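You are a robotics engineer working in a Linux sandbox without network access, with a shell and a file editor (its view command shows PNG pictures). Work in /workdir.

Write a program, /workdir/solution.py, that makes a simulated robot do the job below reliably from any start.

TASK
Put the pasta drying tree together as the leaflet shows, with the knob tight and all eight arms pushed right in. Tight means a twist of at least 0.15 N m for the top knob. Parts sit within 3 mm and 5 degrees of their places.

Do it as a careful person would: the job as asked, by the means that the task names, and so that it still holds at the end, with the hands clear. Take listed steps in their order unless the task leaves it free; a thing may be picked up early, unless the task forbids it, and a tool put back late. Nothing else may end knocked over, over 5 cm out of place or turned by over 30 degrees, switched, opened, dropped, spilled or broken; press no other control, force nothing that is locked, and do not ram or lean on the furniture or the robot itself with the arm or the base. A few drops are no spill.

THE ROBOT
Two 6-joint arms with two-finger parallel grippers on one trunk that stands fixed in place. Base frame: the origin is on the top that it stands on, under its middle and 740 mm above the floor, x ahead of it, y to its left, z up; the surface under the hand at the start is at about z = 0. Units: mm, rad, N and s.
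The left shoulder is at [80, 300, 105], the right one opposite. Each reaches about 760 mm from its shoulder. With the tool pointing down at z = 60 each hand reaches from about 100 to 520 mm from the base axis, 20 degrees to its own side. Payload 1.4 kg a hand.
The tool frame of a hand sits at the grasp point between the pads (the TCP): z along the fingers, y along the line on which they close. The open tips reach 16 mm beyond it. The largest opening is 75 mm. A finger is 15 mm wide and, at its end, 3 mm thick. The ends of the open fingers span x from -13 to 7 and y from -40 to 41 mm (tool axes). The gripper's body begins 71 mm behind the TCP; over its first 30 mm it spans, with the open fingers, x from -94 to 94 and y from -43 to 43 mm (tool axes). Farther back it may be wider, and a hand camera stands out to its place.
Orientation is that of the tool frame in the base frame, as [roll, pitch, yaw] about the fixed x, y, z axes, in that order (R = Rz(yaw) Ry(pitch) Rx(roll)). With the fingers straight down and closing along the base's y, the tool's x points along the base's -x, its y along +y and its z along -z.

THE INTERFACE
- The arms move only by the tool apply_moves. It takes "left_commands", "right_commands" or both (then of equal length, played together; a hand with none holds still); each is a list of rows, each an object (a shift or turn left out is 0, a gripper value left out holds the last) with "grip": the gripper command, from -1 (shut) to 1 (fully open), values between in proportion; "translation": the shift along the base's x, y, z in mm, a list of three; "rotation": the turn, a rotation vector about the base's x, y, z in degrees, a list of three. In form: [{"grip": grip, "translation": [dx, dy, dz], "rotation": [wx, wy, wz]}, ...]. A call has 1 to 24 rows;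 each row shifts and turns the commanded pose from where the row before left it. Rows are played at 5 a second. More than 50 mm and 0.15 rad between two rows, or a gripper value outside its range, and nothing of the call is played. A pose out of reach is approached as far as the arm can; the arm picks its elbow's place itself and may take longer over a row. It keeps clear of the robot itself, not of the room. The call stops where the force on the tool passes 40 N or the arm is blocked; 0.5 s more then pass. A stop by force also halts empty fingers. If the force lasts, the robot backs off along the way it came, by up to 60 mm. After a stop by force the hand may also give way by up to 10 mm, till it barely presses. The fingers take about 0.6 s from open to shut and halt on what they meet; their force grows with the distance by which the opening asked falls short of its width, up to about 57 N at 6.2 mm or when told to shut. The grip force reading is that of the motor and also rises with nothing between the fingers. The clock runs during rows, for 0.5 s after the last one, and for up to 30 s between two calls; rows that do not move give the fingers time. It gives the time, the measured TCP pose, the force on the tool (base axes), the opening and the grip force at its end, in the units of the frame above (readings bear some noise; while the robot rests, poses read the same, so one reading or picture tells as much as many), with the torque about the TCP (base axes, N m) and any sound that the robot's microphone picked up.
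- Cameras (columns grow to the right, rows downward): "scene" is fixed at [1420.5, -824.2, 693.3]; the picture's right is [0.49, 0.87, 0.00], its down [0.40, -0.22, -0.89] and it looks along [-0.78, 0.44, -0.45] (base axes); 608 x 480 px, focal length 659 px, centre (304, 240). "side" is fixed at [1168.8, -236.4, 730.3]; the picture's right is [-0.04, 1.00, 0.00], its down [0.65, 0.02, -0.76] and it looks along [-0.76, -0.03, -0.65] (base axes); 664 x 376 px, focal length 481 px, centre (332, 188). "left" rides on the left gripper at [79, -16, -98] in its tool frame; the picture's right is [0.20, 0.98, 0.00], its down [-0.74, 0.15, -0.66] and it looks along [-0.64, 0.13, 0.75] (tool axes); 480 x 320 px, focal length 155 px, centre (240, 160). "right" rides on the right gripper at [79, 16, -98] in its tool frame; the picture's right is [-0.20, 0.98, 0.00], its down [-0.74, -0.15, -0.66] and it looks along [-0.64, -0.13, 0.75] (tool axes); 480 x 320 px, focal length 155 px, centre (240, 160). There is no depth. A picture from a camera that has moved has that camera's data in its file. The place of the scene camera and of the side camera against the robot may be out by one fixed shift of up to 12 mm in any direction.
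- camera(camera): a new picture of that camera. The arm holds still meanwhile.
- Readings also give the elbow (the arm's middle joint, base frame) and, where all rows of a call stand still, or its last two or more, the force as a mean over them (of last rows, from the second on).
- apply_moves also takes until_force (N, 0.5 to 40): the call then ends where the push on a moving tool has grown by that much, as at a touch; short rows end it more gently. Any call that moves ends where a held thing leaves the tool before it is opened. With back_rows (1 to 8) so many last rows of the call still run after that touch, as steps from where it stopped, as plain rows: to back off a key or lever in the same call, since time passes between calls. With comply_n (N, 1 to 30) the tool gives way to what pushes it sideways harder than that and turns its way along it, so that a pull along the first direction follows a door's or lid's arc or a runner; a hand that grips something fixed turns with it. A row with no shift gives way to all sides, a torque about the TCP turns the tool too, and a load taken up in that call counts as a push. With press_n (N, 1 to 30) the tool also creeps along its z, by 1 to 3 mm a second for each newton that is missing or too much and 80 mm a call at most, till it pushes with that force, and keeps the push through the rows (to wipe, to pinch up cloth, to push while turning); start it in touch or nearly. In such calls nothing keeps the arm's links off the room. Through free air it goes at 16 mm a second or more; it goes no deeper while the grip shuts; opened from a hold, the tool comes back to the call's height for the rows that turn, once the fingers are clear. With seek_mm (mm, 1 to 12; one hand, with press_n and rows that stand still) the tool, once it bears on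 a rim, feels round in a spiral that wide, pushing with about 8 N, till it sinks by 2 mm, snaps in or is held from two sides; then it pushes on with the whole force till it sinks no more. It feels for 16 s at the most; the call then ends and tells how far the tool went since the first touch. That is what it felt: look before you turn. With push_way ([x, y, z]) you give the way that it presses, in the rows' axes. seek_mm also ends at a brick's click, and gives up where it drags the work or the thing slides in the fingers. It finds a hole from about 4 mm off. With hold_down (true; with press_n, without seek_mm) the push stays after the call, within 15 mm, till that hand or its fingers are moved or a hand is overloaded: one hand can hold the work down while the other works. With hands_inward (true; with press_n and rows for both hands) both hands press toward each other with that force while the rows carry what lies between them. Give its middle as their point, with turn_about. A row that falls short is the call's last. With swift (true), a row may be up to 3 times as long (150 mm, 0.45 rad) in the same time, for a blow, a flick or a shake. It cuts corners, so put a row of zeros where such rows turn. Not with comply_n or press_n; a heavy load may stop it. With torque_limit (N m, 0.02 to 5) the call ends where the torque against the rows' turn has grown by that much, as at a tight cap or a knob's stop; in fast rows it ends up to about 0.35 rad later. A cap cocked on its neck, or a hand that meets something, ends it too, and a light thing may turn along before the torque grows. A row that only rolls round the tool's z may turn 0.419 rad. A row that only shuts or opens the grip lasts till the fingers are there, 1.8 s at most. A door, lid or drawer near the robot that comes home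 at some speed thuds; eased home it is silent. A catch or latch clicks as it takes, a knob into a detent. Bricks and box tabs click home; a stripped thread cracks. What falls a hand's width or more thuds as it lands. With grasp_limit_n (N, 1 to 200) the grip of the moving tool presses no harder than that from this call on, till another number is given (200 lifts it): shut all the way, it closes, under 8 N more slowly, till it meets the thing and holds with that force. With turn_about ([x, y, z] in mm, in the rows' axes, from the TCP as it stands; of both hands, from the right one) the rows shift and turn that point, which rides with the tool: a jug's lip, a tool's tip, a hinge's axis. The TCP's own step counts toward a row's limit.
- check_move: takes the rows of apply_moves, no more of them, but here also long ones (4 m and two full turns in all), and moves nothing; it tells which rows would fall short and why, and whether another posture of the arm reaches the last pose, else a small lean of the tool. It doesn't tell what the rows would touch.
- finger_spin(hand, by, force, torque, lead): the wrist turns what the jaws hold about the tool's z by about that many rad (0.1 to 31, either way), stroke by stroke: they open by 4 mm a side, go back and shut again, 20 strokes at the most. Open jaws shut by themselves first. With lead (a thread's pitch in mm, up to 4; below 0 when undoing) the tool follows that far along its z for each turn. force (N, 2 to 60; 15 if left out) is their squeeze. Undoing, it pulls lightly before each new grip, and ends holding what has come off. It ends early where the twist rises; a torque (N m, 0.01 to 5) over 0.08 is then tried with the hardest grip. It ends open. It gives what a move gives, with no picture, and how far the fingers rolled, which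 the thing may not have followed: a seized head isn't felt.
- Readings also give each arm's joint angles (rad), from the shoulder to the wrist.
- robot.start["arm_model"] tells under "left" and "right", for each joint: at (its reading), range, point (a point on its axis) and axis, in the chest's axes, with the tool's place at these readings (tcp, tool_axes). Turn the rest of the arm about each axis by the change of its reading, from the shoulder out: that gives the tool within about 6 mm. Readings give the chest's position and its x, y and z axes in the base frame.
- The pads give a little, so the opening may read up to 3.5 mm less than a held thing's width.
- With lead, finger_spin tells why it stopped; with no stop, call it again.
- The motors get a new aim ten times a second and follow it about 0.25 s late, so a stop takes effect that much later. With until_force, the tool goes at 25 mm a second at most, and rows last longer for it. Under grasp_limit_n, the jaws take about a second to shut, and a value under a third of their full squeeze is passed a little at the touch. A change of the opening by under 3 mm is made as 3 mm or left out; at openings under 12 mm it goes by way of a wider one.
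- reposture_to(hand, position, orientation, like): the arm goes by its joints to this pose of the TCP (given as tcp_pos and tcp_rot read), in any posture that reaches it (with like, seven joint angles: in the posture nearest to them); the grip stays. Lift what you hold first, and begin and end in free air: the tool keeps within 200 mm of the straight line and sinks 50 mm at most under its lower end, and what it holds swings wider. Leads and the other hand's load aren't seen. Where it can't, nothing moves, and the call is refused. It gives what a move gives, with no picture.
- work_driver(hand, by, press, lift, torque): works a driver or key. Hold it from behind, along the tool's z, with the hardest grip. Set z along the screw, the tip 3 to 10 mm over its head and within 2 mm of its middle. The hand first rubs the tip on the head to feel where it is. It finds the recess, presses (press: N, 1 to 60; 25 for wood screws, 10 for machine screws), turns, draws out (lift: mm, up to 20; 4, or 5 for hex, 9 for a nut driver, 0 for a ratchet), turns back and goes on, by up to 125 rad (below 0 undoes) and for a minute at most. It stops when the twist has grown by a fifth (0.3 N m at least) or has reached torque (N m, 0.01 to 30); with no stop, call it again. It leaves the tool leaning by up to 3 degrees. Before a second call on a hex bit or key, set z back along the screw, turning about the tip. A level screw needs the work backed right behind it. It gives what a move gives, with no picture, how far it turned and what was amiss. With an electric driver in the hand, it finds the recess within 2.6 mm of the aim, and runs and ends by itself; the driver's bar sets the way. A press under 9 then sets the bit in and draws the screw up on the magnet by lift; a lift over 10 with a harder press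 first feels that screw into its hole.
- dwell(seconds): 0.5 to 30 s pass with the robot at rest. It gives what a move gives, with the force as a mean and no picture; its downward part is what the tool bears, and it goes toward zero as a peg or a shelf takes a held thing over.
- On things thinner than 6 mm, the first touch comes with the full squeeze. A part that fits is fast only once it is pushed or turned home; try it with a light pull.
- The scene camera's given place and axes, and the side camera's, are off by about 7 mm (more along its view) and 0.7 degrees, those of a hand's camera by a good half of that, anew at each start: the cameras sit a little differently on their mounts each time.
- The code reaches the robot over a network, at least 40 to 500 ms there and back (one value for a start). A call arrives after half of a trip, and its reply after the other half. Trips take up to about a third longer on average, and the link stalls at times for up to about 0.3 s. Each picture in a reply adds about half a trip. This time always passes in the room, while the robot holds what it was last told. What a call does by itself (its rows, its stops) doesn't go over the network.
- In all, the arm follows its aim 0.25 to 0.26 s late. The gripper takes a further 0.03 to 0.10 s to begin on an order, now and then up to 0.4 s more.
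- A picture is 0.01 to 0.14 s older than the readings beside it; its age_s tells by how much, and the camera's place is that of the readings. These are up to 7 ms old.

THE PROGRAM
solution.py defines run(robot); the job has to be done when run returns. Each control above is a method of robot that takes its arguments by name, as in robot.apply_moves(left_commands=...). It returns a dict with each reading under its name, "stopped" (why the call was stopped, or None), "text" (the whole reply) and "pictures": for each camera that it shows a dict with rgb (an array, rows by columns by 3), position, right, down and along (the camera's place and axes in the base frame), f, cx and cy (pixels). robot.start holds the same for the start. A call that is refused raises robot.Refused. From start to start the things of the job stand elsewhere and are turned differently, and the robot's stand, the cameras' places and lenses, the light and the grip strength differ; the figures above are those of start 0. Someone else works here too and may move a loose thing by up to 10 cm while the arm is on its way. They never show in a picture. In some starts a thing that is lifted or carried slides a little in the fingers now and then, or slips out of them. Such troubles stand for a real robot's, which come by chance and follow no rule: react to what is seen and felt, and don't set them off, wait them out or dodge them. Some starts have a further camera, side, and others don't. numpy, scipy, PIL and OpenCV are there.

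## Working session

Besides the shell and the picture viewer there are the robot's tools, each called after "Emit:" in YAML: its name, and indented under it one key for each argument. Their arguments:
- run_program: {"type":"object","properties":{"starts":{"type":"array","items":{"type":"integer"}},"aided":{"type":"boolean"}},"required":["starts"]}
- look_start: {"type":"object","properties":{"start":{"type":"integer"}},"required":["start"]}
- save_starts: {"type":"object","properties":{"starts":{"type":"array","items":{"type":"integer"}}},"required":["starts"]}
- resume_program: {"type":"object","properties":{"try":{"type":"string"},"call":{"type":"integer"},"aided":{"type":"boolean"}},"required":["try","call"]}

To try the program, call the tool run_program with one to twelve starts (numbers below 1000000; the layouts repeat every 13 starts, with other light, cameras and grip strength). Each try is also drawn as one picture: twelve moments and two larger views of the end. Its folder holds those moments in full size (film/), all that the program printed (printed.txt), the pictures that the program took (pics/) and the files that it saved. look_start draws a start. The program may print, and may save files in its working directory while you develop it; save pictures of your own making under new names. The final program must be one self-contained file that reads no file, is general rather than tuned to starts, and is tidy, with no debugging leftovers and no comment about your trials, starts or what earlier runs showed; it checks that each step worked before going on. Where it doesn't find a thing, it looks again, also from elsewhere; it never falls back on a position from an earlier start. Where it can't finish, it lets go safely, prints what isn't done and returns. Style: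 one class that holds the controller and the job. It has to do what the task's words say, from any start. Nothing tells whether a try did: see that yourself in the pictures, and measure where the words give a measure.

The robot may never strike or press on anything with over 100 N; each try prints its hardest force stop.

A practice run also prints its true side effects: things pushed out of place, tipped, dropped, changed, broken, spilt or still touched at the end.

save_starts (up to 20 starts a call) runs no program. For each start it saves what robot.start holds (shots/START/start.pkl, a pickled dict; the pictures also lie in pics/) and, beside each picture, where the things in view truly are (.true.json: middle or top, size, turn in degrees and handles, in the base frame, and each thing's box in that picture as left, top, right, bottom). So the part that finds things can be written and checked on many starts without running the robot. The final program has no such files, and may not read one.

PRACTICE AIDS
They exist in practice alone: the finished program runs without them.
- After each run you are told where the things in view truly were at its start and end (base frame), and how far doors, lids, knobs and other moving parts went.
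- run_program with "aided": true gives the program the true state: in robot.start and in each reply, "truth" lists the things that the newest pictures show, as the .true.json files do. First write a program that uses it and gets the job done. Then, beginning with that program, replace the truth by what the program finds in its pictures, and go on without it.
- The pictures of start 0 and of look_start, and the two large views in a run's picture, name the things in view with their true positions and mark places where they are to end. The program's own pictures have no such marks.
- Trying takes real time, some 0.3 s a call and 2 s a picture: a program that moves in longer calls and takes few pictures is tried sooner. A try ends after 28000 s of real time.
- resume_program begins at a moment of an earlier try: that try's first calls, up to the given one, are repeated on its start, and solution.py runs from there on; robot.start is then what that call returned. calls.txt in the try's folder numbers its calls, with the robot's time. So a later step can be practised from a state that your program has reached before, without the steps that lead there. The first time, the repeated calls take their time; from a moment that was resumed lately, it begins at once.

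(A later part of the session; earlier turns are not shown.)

```bash
cd /workdir && wc -l src/*.py && cat mk.sh
```

```text
   78 src/arms.py
  216 src/control.py
   89 src/dev.py
   95 src/finder.py
  232 src/job.py
  246 src/kin.py
   13 src/knob.py
  160 src/picture.py
  177 src/room.py
  260 src/shapes.py
  254 src/world.py
   18 src/x1.py
   21 src/x2.py
   36 src/x3.py
   14 src/x4.py
 1909 total
#!/bin/bash
cd /workdir/src; cat $(for f in "$@"; do echo $f.py; done) > ../solution.py; python3 -m py_compile ../solution.py
```

```bash
cd /workdir && cat src/kin.py src/shapes.py
```

```text
"""Puts a pasta drying tree together with two arms.

A Kalman filter holds the places of all parts together with the errors of the arms and cameras, and
is corrected by matching the parts' edges in every picture. Grasps, viewpoints and paths are chosen
by trying many of them against a model of the room. Lengths are in mm, angles in rad, forces in N.
"""
import re
from functools import lru_cache

import cv2
import numpy as np
from scipy import ndimage
from scipy.sparse.csgraph import dijkstra
from scipy.spatial import ConvexHull
from scipy.spatial.transform import Rotation

EX, EY, EZ = np.eye(3)
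DEG = np.pi / 180
HANDS = ('left', 'right')
OTHER = {'left': 'right', 'right': 'left'}


# ---------------------------------------------------------------- poses (4 x 4, alone or in stacks)

def norm(v):
    return np.linalg.norm(v, axis=-1)


def unit(v):
    v = np.asarray(v, float)
    return v / (norm(v)[..., None] + 1e-12)


def wrap(a, period=2 * np.pi):
    return (a + period / 2) % period - period / 2


def pose(R=np.eye(3), p=(0, 0, 0)):
    R, p = np.asarray(R), np.asarray(p)
    T = np.zeros(np.broadcast_shapes(R.shape[:-2], p.shape[:-1]) + (4, 4))
    T[..., :3, :3], T[..., :3, 3], T[..., 3, 3] = R, p, 1
    return T


def shift(x=0.0, y=0.0, z=0.0):
    return pose(p=np.stack(np.broadcast_arrays(x, y, z), -1))


def plane_turn(i, j, angle):
    T = np.tile(np.eye(4), np.shape(angle) + (1, 1))
    T[..., i, i] = T[..., j, j] = np.cos(angle)
    T[..., j, i], T[..., i, j] = np.sin(angle), -np.sin(angle)
    return T


def rx(angle):
    return plane_turn(1, 2, angle)


def ry(angle):
    return plane_turn(2, 0, angle)


def rz(angle):
    return plane_turn(0, 1, angle)


def inv(T):
    R = np.swapaxes(T[..., :3, :3], -1, -2)
    return pose(R, -(R @ T[..., :3, 3:])[..., 0])


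def apply(T, points):
    return np.asarray(points, float) @ T[:3, :3].T + T[:3, 3]


def rotvec(T):
    return Rotation.from_matrix(T[..., :3, :3]).as_rotvec()


def twist(x):
    """The pose of a small move: a shift and a rotation vector."""
    return pose(Rotation.from_rotvec(x[..., 3:]).as_matrix(), x[..., :3])


def untwist(T):
    return np.concatenate([T[..., :3, 3], rotvec(T)], -1)


def adjoint(T):
    """Takes a small move from T's own frame to the outer one."""
    A = np.zeros((6, 6))
    A[:3, :3] = A[3:, 3:] = T[:3, :3]
    A[:3, 3:] = np.cross(T[:3, 3], T[:3, :3].T).T
    return A


def moved(T, by):
    """T shifted along the outer axes."""
    return pose(T[..., :3, :3], T[..., :3, 3] + by)


def yaw_of(T):
    return np.arctan2(T[..., 1, 0] - T[..., 0, 1], T[..., 0, 0] + T[..., 1, 1])


def blend(A, B, share):
    """The poses these shares of the way from A to B."""
    return A @ twist(np.multiply.outer(share, untwist(inv(A) @ B)))


def gap(A, B):
    """Distance and angle between poses."""
    c = (np.sum(A[..., :3, :3] * B[..., :3, :3], (-1, -2)) - 1) / 2
    return norm(A[..., :3, 3] - B[..., :3, 3]), np.arccos(np.clip(c, -1, 1))


def grid(*values):
    """All combinations of the values, as one flat array for each."""
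    return [g.ravel() for g in np.meshgrid(*values, indexing='ij')]


def circle(n):
    return np.arange(n) * 2 * np.pi / n


# ---------------------------------------------------------------- the arms

# Joints: azimuth, shoulder, elbow, wrist pitch, wrist yaw, roll.
BASE = {'left': np.array([60.0, 300.0, 0.0]), 'right': np.array([60.0, -300.0, 0.0])}
LINKS = np.array([(0, 0, 0), (20, 0, 105), (0, 0, 264), (-60, 0, 245), (0, 0, 74), (0, 0, 0)], float)
AXES = (2, 1, 1, 1, 0, 2)
TOOL = np.array([44.0, 0.0, 166.3])
Q_LOW = np.array([-2.58, -1.0, 0.30, -1.535, -1.53, -2.059])
Q_HIGH = np.array([2.58, 2.05, 3.05, 1.535, 1.53, 2.059])
STIFFNESS = 1000 * np.array([80, 80, 80, 10, 10, 10.0])
FRICTION, LOAD_FRICTION = np.array([0.32, 0.53, 0.75, 0.7, 0.65, 0.55]), np.array([0, 7, 6, 33, 33, 0]) / 1e5
SAG = np.array([0, 0, -0.3, 0.15, 0, 0]) * DEG
MASSES = ((1, 1.4, (0, 0, 132)), (2, 1.0, (-30, 0, 122)), (3, 0.45, (0, 0, 37)), (4, 0.4, (0, 0, 0)),
          (5, 0.7, (9, 0, 71)))


def chain(hand, q, links=LINKS):
    """The frames of the six joints, and of the tool."""
    q = np.asarray(q)
    frames = [pose(p=BASE[hand])]
    for i, axis in enumerate(AXES):
        step = (rx, ry, rz)[axis](q[..., i])
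        step[..., :3, 3] = links[i]
        frames.append(frames[-1] @ step)
    return frames[1:] + [frames[-1] @ pose(p=TOOL)]


def fk(hand, q):
    return chain(hand, q)[-1]


def ik(hand, T):
    """Joint angles for tool poses. Limits aren't applied; too far a pose gives a straight elbow."""
    R = T[..., :3, :3]
    wrist = T[..., :3, 3] - R @ TOOL - BASE[hand]
    azimuth = np.arctan2(wrist[..., 1], wrist[..., 0])
    L = rz(-azimuth)[..., :3, :3] @ R
    pitch = np.arctan2(L[..., 0, 2], L[..., 2, 2]) % (2 * np.pi)
    r = norm(wrist[..., :2]) - LINKS[1, 0] - LINKS[4, 2] * np.sin(pitch)
    z = wrist[..., 2] - LINKS[1, 2] - LINKS[4, 2] * np.cos(pitch)
    upper, fore = norm(LINKS[2:4])
    bend = np.arccos(np.clip((r * r + z * z - upper ** 2 - fore ** 2) / (2 * upper * fore), -1, 1))
    shoulder = np.arctan2(r, z) - np.arctan2(fore * np.sin(bend), upper + fore * np.cos(bend))
    elbow = bend - np.arctan2(LINKS[3, 0], LINKS[3, 2])
    return np.stack([azimuth, shoulder, elbow, wrap(pitch - shoulder - elbow),
                     np.arcsin(np.clip(-L[..., 1, 2], -1, 1)), np.arctan2(L[..., 1, 0], L[..., 1, 1])], -1)


def leeway(q):
    """How far the joints are from their nearest limit."""
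    return np.minimum(q - Q_LOW, Q_HIGH - q).min(-1)


def screws(frames):
    """The small move, in the base frame, that each joint makes per rad."""
    axes = np.array([F[:3, a] for F, a in zip(frames, AXES)])
    return np.vstack([np.cross([F[:3, 3] for F in frames[:6]], axes).T, axes.T])


def torques(frames, point, force, joints=6):
    """What a force at a point asks of the joints, in N mm."""
    return np.r_[force, np.cross(point, force)] @ screws(frames) * (np.arange(6) < joints)


def weight_torques(frames):
    return sum(torques(frames, apply(frames[i], at), -9.81 * mass * EZ, i + 1) for i, mass, at in MASSES)


def friction(hand, q):
    """How far each joint stays behind its command."""
    return (FRICTION + LOAD_FRICTION * np.abs(weight_torques(chain(hand, q)))) * DEG


def read_pose(reply, hand):
    return pose(Rotation.from_euler('xyz', reply[hand + '_tcp_rot']).as_matrix(), reply[hand + '_tcp_pos'])


# The arm as balls (x, y, z, radius), for a finger and by the frame that carries them.
FINGER_BALLS = np.array([(x, r, z, r) for z, r, xs in (
    (14.5, 1.6, (-5, 0.5, 5.5)), (6, 2.2, (-13, -4, 5)), (-4, 3, (-21, -8, 4)), (-15, 4.2, (-31, -14, 3)),
    (-27, 6.5, (-38, -19, 1)), (-40, 9, (-49, -25, -2)), (-56, 12, (-60, -32, -5))) for x in xs])
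HAND_BALLS = np.array([(x, y, -82, 15) for x in (-78, -44, -14) for y in (-35, -12, 12, 35)]
                      + [(-44, 0, z, 33) for z in (-105, -135, -165)]
                      + [(5, 4, -140, 12), (27, 8, -132, 12), (48, 12, -124, 12), (66, 15, -116, 12),
                         (85, 18, -106, 20)], float)
LINK_BALLS = {1: np.array([(0, 0, z, 48) for z in (20, 80, 140, 200, 264)], float),
              2: np.array([(-60, 0, z, 42) for z in (10, 60, 110, 160, 205, 245)], float),
              3: np.array([(0, 0, 35, 40), (-35, 0, 74, 38), (-72, 0, 74, 38)], float)}


def carry(T, balls):
    """Where balls are that these poses carry."""
    return balls[:, :3] @ np.swapaxes(T[..., :3, :3], -1, -2) + T[..., None, :3, 3]


def hand_balls(hand, opening):
    finger = FINGER_BALLS + [0, opening / 2, 0, 0]
    return np.vstack([finger, finger * [1, -1, 1, 1], HAND_BALLS * [1, 1 if hand == 'right' else -1, 1, 1]])


def to_segment(points, a, b):
    """Distance from points (stack, n, 3) to segments (stack, 3)."""
    run, offset = (b - a)[..., None, :], points - a[..., None, :]
    share = np.clip(np.sum(offset * run, -1) / np.sum(run * run, -1), 0, 1)
    return norm(offset - share[..., None] * run)


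def distances(a, b):
    """Distances between two sets of points."""
    return np.sqrt(np.maximum(np.sum(a * a, -1)[..., None] + np.sum(b * b, -1) - 2 * a @ b.T, 0))


def box_corners(boxes):
    return (boxes[:, None, 0] + boxes[:, None, 1] * np.transpose(grid(*[(-1, 1)] * 3))).reshape(-1, 3)


def to_boxes(points, boxes):
    """Signed distance from points to the nearest of some boxes in their own axes."""
    out = np.abs(points[..., None, :] - boxes[:, 0]) - boxes[:, 1]
    return (norm(np.maximum(out, 0)) + np.minimum(out.max(-1), 0)).min(-1)


# ---------------------------------------------------------------- models of the parts

class Shape:
    """A thing's model in its own frame: edges to match, solids that hide, boxes and balls that collide."""

    STEP = 2.0

    def __init__(self, colour, weight=0.0, symmetries=np.eye(4)[None]):
        self.colour, self.weight, self.symmetries = colour, weight, symmetries
        self.solids, self.cones, self.edges, self.boxes, self.balls = [], [], [], [], []
        self.rests, self.grasps, self.creases = [], [], True

    def solid(self, lo, hi, cuts=()):
        """A box, cut by further planes (normal, offset)."""
        planes = [(*n, d) for n, d in zip(np.vstack([np.eye(3), -np.eye(3)]), [*hi, *(-np.array(lo, float))])]
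        self.solids.append(np.array(planes + [(*unit(n), d / norm(n)) for n, d in cuts]))

    def block(self, lo, hi):
        """A box that collides, filled with balls for when it is carried."""
        lo, hi = np.array(lo, float), np.array(hi, float)
        self.boxes.append([(lo + hi) / 2, (hi - lo) / 2])
        r = min(hi - lo) / 2
        counts = np.ceil((hi - lo - 2 * r) / (1.5 * r)).astype(int) + 1
        self.balls += [(*p, r) for p in zip(*grid(*[np.linspace(a + r, b - r, n) for a, b, n in zip(lo, hi, counts)]))]

    def edge(self, a, b, n1, n2):
        a, b = np.array(a, float), np.array(b, float)
        n = max(1, int(norm(b - a) / self.STEP + 0.37))
        self.edges += [[a + s * (b - a), (b - a) / n, unit(n1), unit(n2)] for s in (np.arange(n) + 0.5) / n]

    def square(self, T, half, hole=False):
        """The rim of a square face, or of a square hole, that looks along T's z axis."""
        for side in T @ rz(circle(4)):
            self.edge(*apply(side, [(half, -half, 0), (half, half, 0)]), T[:3, 2], side[:3, 0] * (-1 if hole else 1))

    def bar(self, half, z0, z1, ends=(True, True)):
        """A square bar along z."""
        self.solid((-half, -half, z0), (half, half, z1))
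        self.block((-half, -half, z0), (half, half, z1))
        for T in rz(circle(4)):
            self.edge(*apply(T, [(half, half, z0), (half, half, z1)]), T[:3, 0], T[:3, 1])
        for end, T in zip(ends, (shift(z=z0) @ rx(np.pi), shift(z=z1))):
            if end:
                self.square(T, half)

    def rim(self, T, radius, n1, n2):
        """A circle about T's z axis; the normals beside it are given as (outward, along z)."""
        n = int(2 * np.pi * radius / self.STEP) // 4 * 4 + 4
        for R in (T @ rz(circle(n)))[:, :3, :3]:
            self.edges.append([T[:3, 3] + radius * R[:, 0], R[:, 1] * 2 * np.pi * radius / n,
                               R @ unit([n1[0], 0, n1[1]]), R @ unit([n2[0], 0, n2[1]])])

    def turned(self, profile):
        """A turned body, given by (radius, z) from bottom to top."""
        steps = list(zip(profile, profile[1:]))
        normals = [(0, -1)] + [(b[1] - a[1], a[0] - b[0]) for a, b in steps] + [(0, 1)]
        for (r, z), n1, n2 in zip(profile, normals, normals[1:]):
            self.rim(shift(z=z), r, n1, n2)
        for (r0, z0), (r1, z1) in steps:
            self.cones.append((r0, z0, r1, z1))
            slope, r = (r0 - r1) / (z1 - z0), max(r0, r1)
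            self.solid((-r, -r, z0), (r, r, z1),
                       [((np.cos(a), np.sin(a), slope), 0.97 * r0 + slope * z0) for a in circle(10)])
        r = max(r for r, _ in profile)
        self.block((-r, -r, profile[0][1]), (r, r, profile[-1][1]))

    def pinch(self, width, places, frame=np.eye(4), cost=0.0):
        """Grasps that close along the frame's y axis, coming from all round it. A place is (point, cost)."""
        for point, extra in places:
            for angle, depth in zip(*grid(circle(72), (5, 0, -4, -8))):
                T = pose(p=point) @ frame @ ry(angle) @ shift(z=depth)
                self.grasps.append((T, width, cost + extra + max(0, -depth) ** 2 / 40))

    def leaves_room(self, grasp):
        balls = hand_balls('right', grasp[1] + 8)
        return np.min(to_boxes(apply(grasp[0], balls[:, :3]), self.boxes) - balls[:, 3]) > 3

    def finish(self):
        self.edges = np.reshape(self.edges, (-1, 4, 3))
        self.boxes, self.balls = np.reshape(self.boxes, (-1, 2, 3)), np.reshape(self.balls, (-1, 4))
        size = max(len(s) for s in self.solids)
        self.planes = np.array([np.vstack([s] + [s[:1]] * (size - len(s))) for s in self.solids])
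        points = np.vstack([self.edges[:, 0], self.balls[:, :3]])
        self.middle = (points.min(0) + points.max(0)) / 2
        ends = [self.edges[:, 0] + k * self.edges[:, 1] for k in (0.5, -0.5)]
        ends = np.vstack(ends) if len(self.edges) else box_corners(self.boxes)
        self.corners = ends[ConvexHull(ends.round(1)).vertices]
        self.radius = norm(points - self.middle).max() + (10 if self.creases else 70)
        self.grasps = [np.array(column) for column in zip(*filter(self.leaves_room, self.grasps))]
        self.rests = [moved(T, -apply(T, self.middle) * [1, 1, 0] - apply(T, points)[:, 2].min() * EZ)
                      for T in self.rests]
        return self

    def contours(self, eye):
        """Edge points that face the eye: place, step along the edge, and the outward way (zero at a crease)."""
        P, D, N1, N2 = self.edges.transpose(1, 0, 2)
        view = unit(eye - P)
        f1, f2 = np.sum(N1 * view, 1), np.sum(N2 * view, 1)
        front, back = np.maximum(f1, f2), np.minimum(f1, f2)
        sharp = (np.sum(N1 * N2, 1) < 0.6) & self.creases
        keep = (front > 0) & ((back < 0) | (sharp & (back > 0.12)))
        found = [(P[keep], D[keep], ((N1 + N2) * (back < 0)[:, None])[keep])]
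        for r0, z0, r1, z1 in self.cones:
            c = (r0 + (r1 - r0) / (z1 - z0) * (eye[2] - z0)) / max(norm(eye[:2]), 1e-6)
            if abs(c) < 1:
                n = max(1, int((z1 - z0) / self.STEP + 0.37))
                share = ((np.arange(n) + 0.5) / n)[:, None]
                for a in np.arctan2(eye[1], eye[0]) + np.arccos(c) * np.array([1, -1]):
                    out = np.array([np.cos(a), np.sin(a), 0])
                    start, run = r0 * out + z0 * EZ, (r1 - r0) * out + (z1 - z0) * EZ
                    found.append((start + share * run, np.tile(run / n, (n, 1)), np.tile(out, (n, 1))))
        return [np.vstack(part) for part in zip(*found)]

    def hides(self, eye, points, grow=-0.3):
        """Which of the points lie behind or inside this shape, seen from the eye."""
        hidden = np.zeros(len(points), bool)
        near = to_segment(self.middle[None], eye[None], points)[:, 0] < self.radius + max(grow, 0)
        if near.any():
            normals = self.planes[..., :3]
            rate = np.tensordot(points[near] - eye, normals, (1, 2))
            t = (self.planes[..., 3] + grow - normals @ eye) / np.where(np.abs(rate) < 1e-9, 1e-9, rate)
            enter = np.where(rate < 0, t, 0).max(2).clip(0)
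            leave = np.where(rate >= 0, t, 1).min(2).clip(None, 1)
            hidden[near] = (enter < leave).any(1)
        return hidden


class Group:
    """Shapes in fixed poses that lie on the table together and are matched as one."""

    colour, rests = 'wood', [np.eye(4)]

    def __init__(self, members):
        self.members = members
        corners = np.vstack([apply(T, shape.corners) for shape, T in members])
        self.corners = corners[ConvexHull(corners.round()).vertices]
        self.middle = (corners.min(0) + corners.max(0)) / 2

    def contours(self, eye):
        found = []
        for shape, T in self.members:
            P, D, out = shape.contours(apply(inv(T), eye))
            found.append((apply(T, P), D @ T[:3, :3].T, out @ T[:3, :3].T))
        return [np.vstack(part) for part in zip(*found)]

    def hides(self, eye, points):
        return np.any([shape.hides(apply(inv(T), eye), apply(inv(T), points)) for shape, T in self.members], 0)


SIDES = [np.eye(4), rx(np.pi / 2), rx(np.pi), rx(-np.pi / 2)]


def foot_shape(upper):
    s = Shape('pale', 1.3, rz(circle(2)))
    notch, flat, toe, hole = 20.5, 44, 16, 10.4
    z0, z1 = (15, 30) if upper else (0, 15)
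    half = [(notch, 15), (notch, 0), (120, 0), (120, toe), (flat, 30)] if upper else \
        [(120, 0), (120, toe), (flat, 30), (notch, 30), (notch, 15)]
    side = np.array(half + [(-x, z) for x, z in half[::-1]], float)
    runs = np.roll(side, -1, 0) - side
    normals = np.stack([runs[:, 1], 0 * runs[:, 0], -runs[:, 0]], 1)
    for i, (x, z) in enumerate(side):
        s.edge((x, -20, z), (x, 20, z), normals[i - 1], normals[i])
        for y in (-20, 20):
            s.edge((x, y, z), (x + runs[i, 0], y, z + runs[i, 1]), normals[i], (0, y, 0))
    s.square(shift(z=z1), hole, hole=True)
    s.square(shift(z=z0) @ rx(np.pi), hole, hole=True)
    slope = (30 - toe) / (120 - flat)
    for k in (1, -1):
        s.solid((-120, -20, 0), (120, 20, 30), [((-k, 0, 0), -notch), ((k * slope, 0, 1), 30 + slope * flat)])
        s.solid((-flat, -20, z0), (flat, 20, z1), [((-k, 0, 0), -hole)])
        s.solid((-flat, -20, z0), (flat, 20, z1), [((0, -k, 0), -hole)])
    s.block((-75, -20, 0), (75, 20, 30))
    s.block((-120, -20, 0), (120, 20, 24))
    s.pinch(40, [((x, 0, 16), abs(x) / 30) for x in (-62, -48, -36, 36, 48, 62)])
    s.rests = SIDES
    return s.finish()


def post_shape():
    s = Shape('pale', 1.0, rz(circle(4)))
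    s.bar(10, 0, 28, (True, False))
    s.bar(14, 28, 208)
    s.bar(6.9, 208, 290, (False, True))
    s.turned([(3, 290), (3, 300)])
    s.pinch(28, [((0, 0, z), abs(z - 130) / 40) for z in (80, 105, 130, 155, 180)])
    s.rests = SIDES[1:2]
    return s.finish()


def hub_shape(colour, turn):
    """A hub in the frame of its faces; its square hole is turned against them."""
    s = Shape(colour, 0.5, np.vstack([rz(circle(4)), shift(z=26) @ rx(np.pi) @ rz(circle(4))]))
    s.bar(29, 0, 26)
    s.solids.clear()
    for T in rz(circle(4)):
        s.solid((-29, -29, 0), (29, 29, 26), [(-(rz(turn) @ T)[:3, 0], -7.3)])
        s.rim(T @ shift(28.3, 0, 13) @ ry(np.pi / 2), 6.5, (0, 1), (-1, 0))
    s.square(shift(z=26) @ rz(turn), 7.3, hole=True)
    s.square(rx(np.pi) @ rz(turn), 7.3, hole=True)
    s.pinch(58, [((x, 0, 13), abs(x) / 20) for x in (-14, 0, 14)])
    s.pinch(26, [((-14, 0, 13), 1.0)], rx(np.pi / 2))
    s.rests = SIDES[:2]
    return s.finish()


def collar_shape():
    s = Shape('pale', 0.15, np.vstack([rz(circle(24)), shift(z=30) @ rx(np.pi) @ rz(circle(24))]))
    s.turned([(17.9, 0), (17.9, 30)])
    s.rim(shift(z=30), 10.2, (0, 1), (-1, 0))
    s.rim(shift(z=0), 10.2, (0, -1), (-1, 0))
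    s.pinch(36, [((0, 0, 15), 0.0)])
    s.rests = SIDES[:2]
    return s.finish()


def knob_shape():
    s = Shape('dark', 0.2, rz(circle(24)))
    s.turned([(13.7, 0), (13.7, 11.5), (16.8, 17), (16.8, 27), (9, 35)])
    s.pinch(34, [((0, 0, 22), 0.0)])
    s.rests = [np.eye(4), rx(np.pi), rx(np.pi / 2 - 0.18)]
    return s.finish()


def dowel_shape():
    s = Shape('pale', 0.12, np.vstack([rz(circle(24)), rx(np.pi) @ rz(circle(24))]))
    s.turned([(5, -85), (6, -83), (6, 83), (5, 85)])
    s.pinch(12, [((0, 0, z), abs(z) / 25) for z in (-25, 0, 25)])
    s.rests = SIDES[1:2]
    return s.finish()


def rack_shape():
    """The rest that four dowels lie on, side by side along x."""
    s = Shape('pale')
    for lo, hi in (((-64, -56, 0), (64, -44, 17)), ((-64, 44, 0), (64, 56, 17)), ((-12, -44, 0), (12, 44, 5))):
        s.solid(lo, hi)
        s.block(lo, hi)
    return s.finish()


@lru_cache(maxsize=8)
def fingers_shape(opening):
    """Both fingers in the tool's frame. Only their silhouettes are matched."""
    s = Shape('robot')
    s.creases = False
    sections = ((-5.8, 8.1, 1.5, 14), (-27.3, 9.1, 6, -15.3), (-45.8, 10.4, 16.7, -44), (-62, 11, 24, -66))
    for side in (1, -1):
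        ends = np.array([[(x0, 0, z), (x1, 0, z), (x1, y, z), (x0, y, z)] for x0, x1, y, z in sections])
        ends = (ends + [0, opening / 2, 0]) * [1, side, 1]
        for a, b in zip(ends[:2], ends[1:]):
            faces = side * np.cross(np.roll(b, -1, 0) - b, a - b)
            for i in range(4):
                s.edge(a[i], b[i], faces[i - 1], faces[i])
        for a, b in ((ends[0] + 2 * EZ, ends[1]), (ends[1], ends[3])):
            s.solids.append(ConvexHull(np.vstack([a, b])).equations * [1, 1, 1, -1])
    s.solid((-85, -55, -100), (12, 55, -52))
    return s.finish()
```

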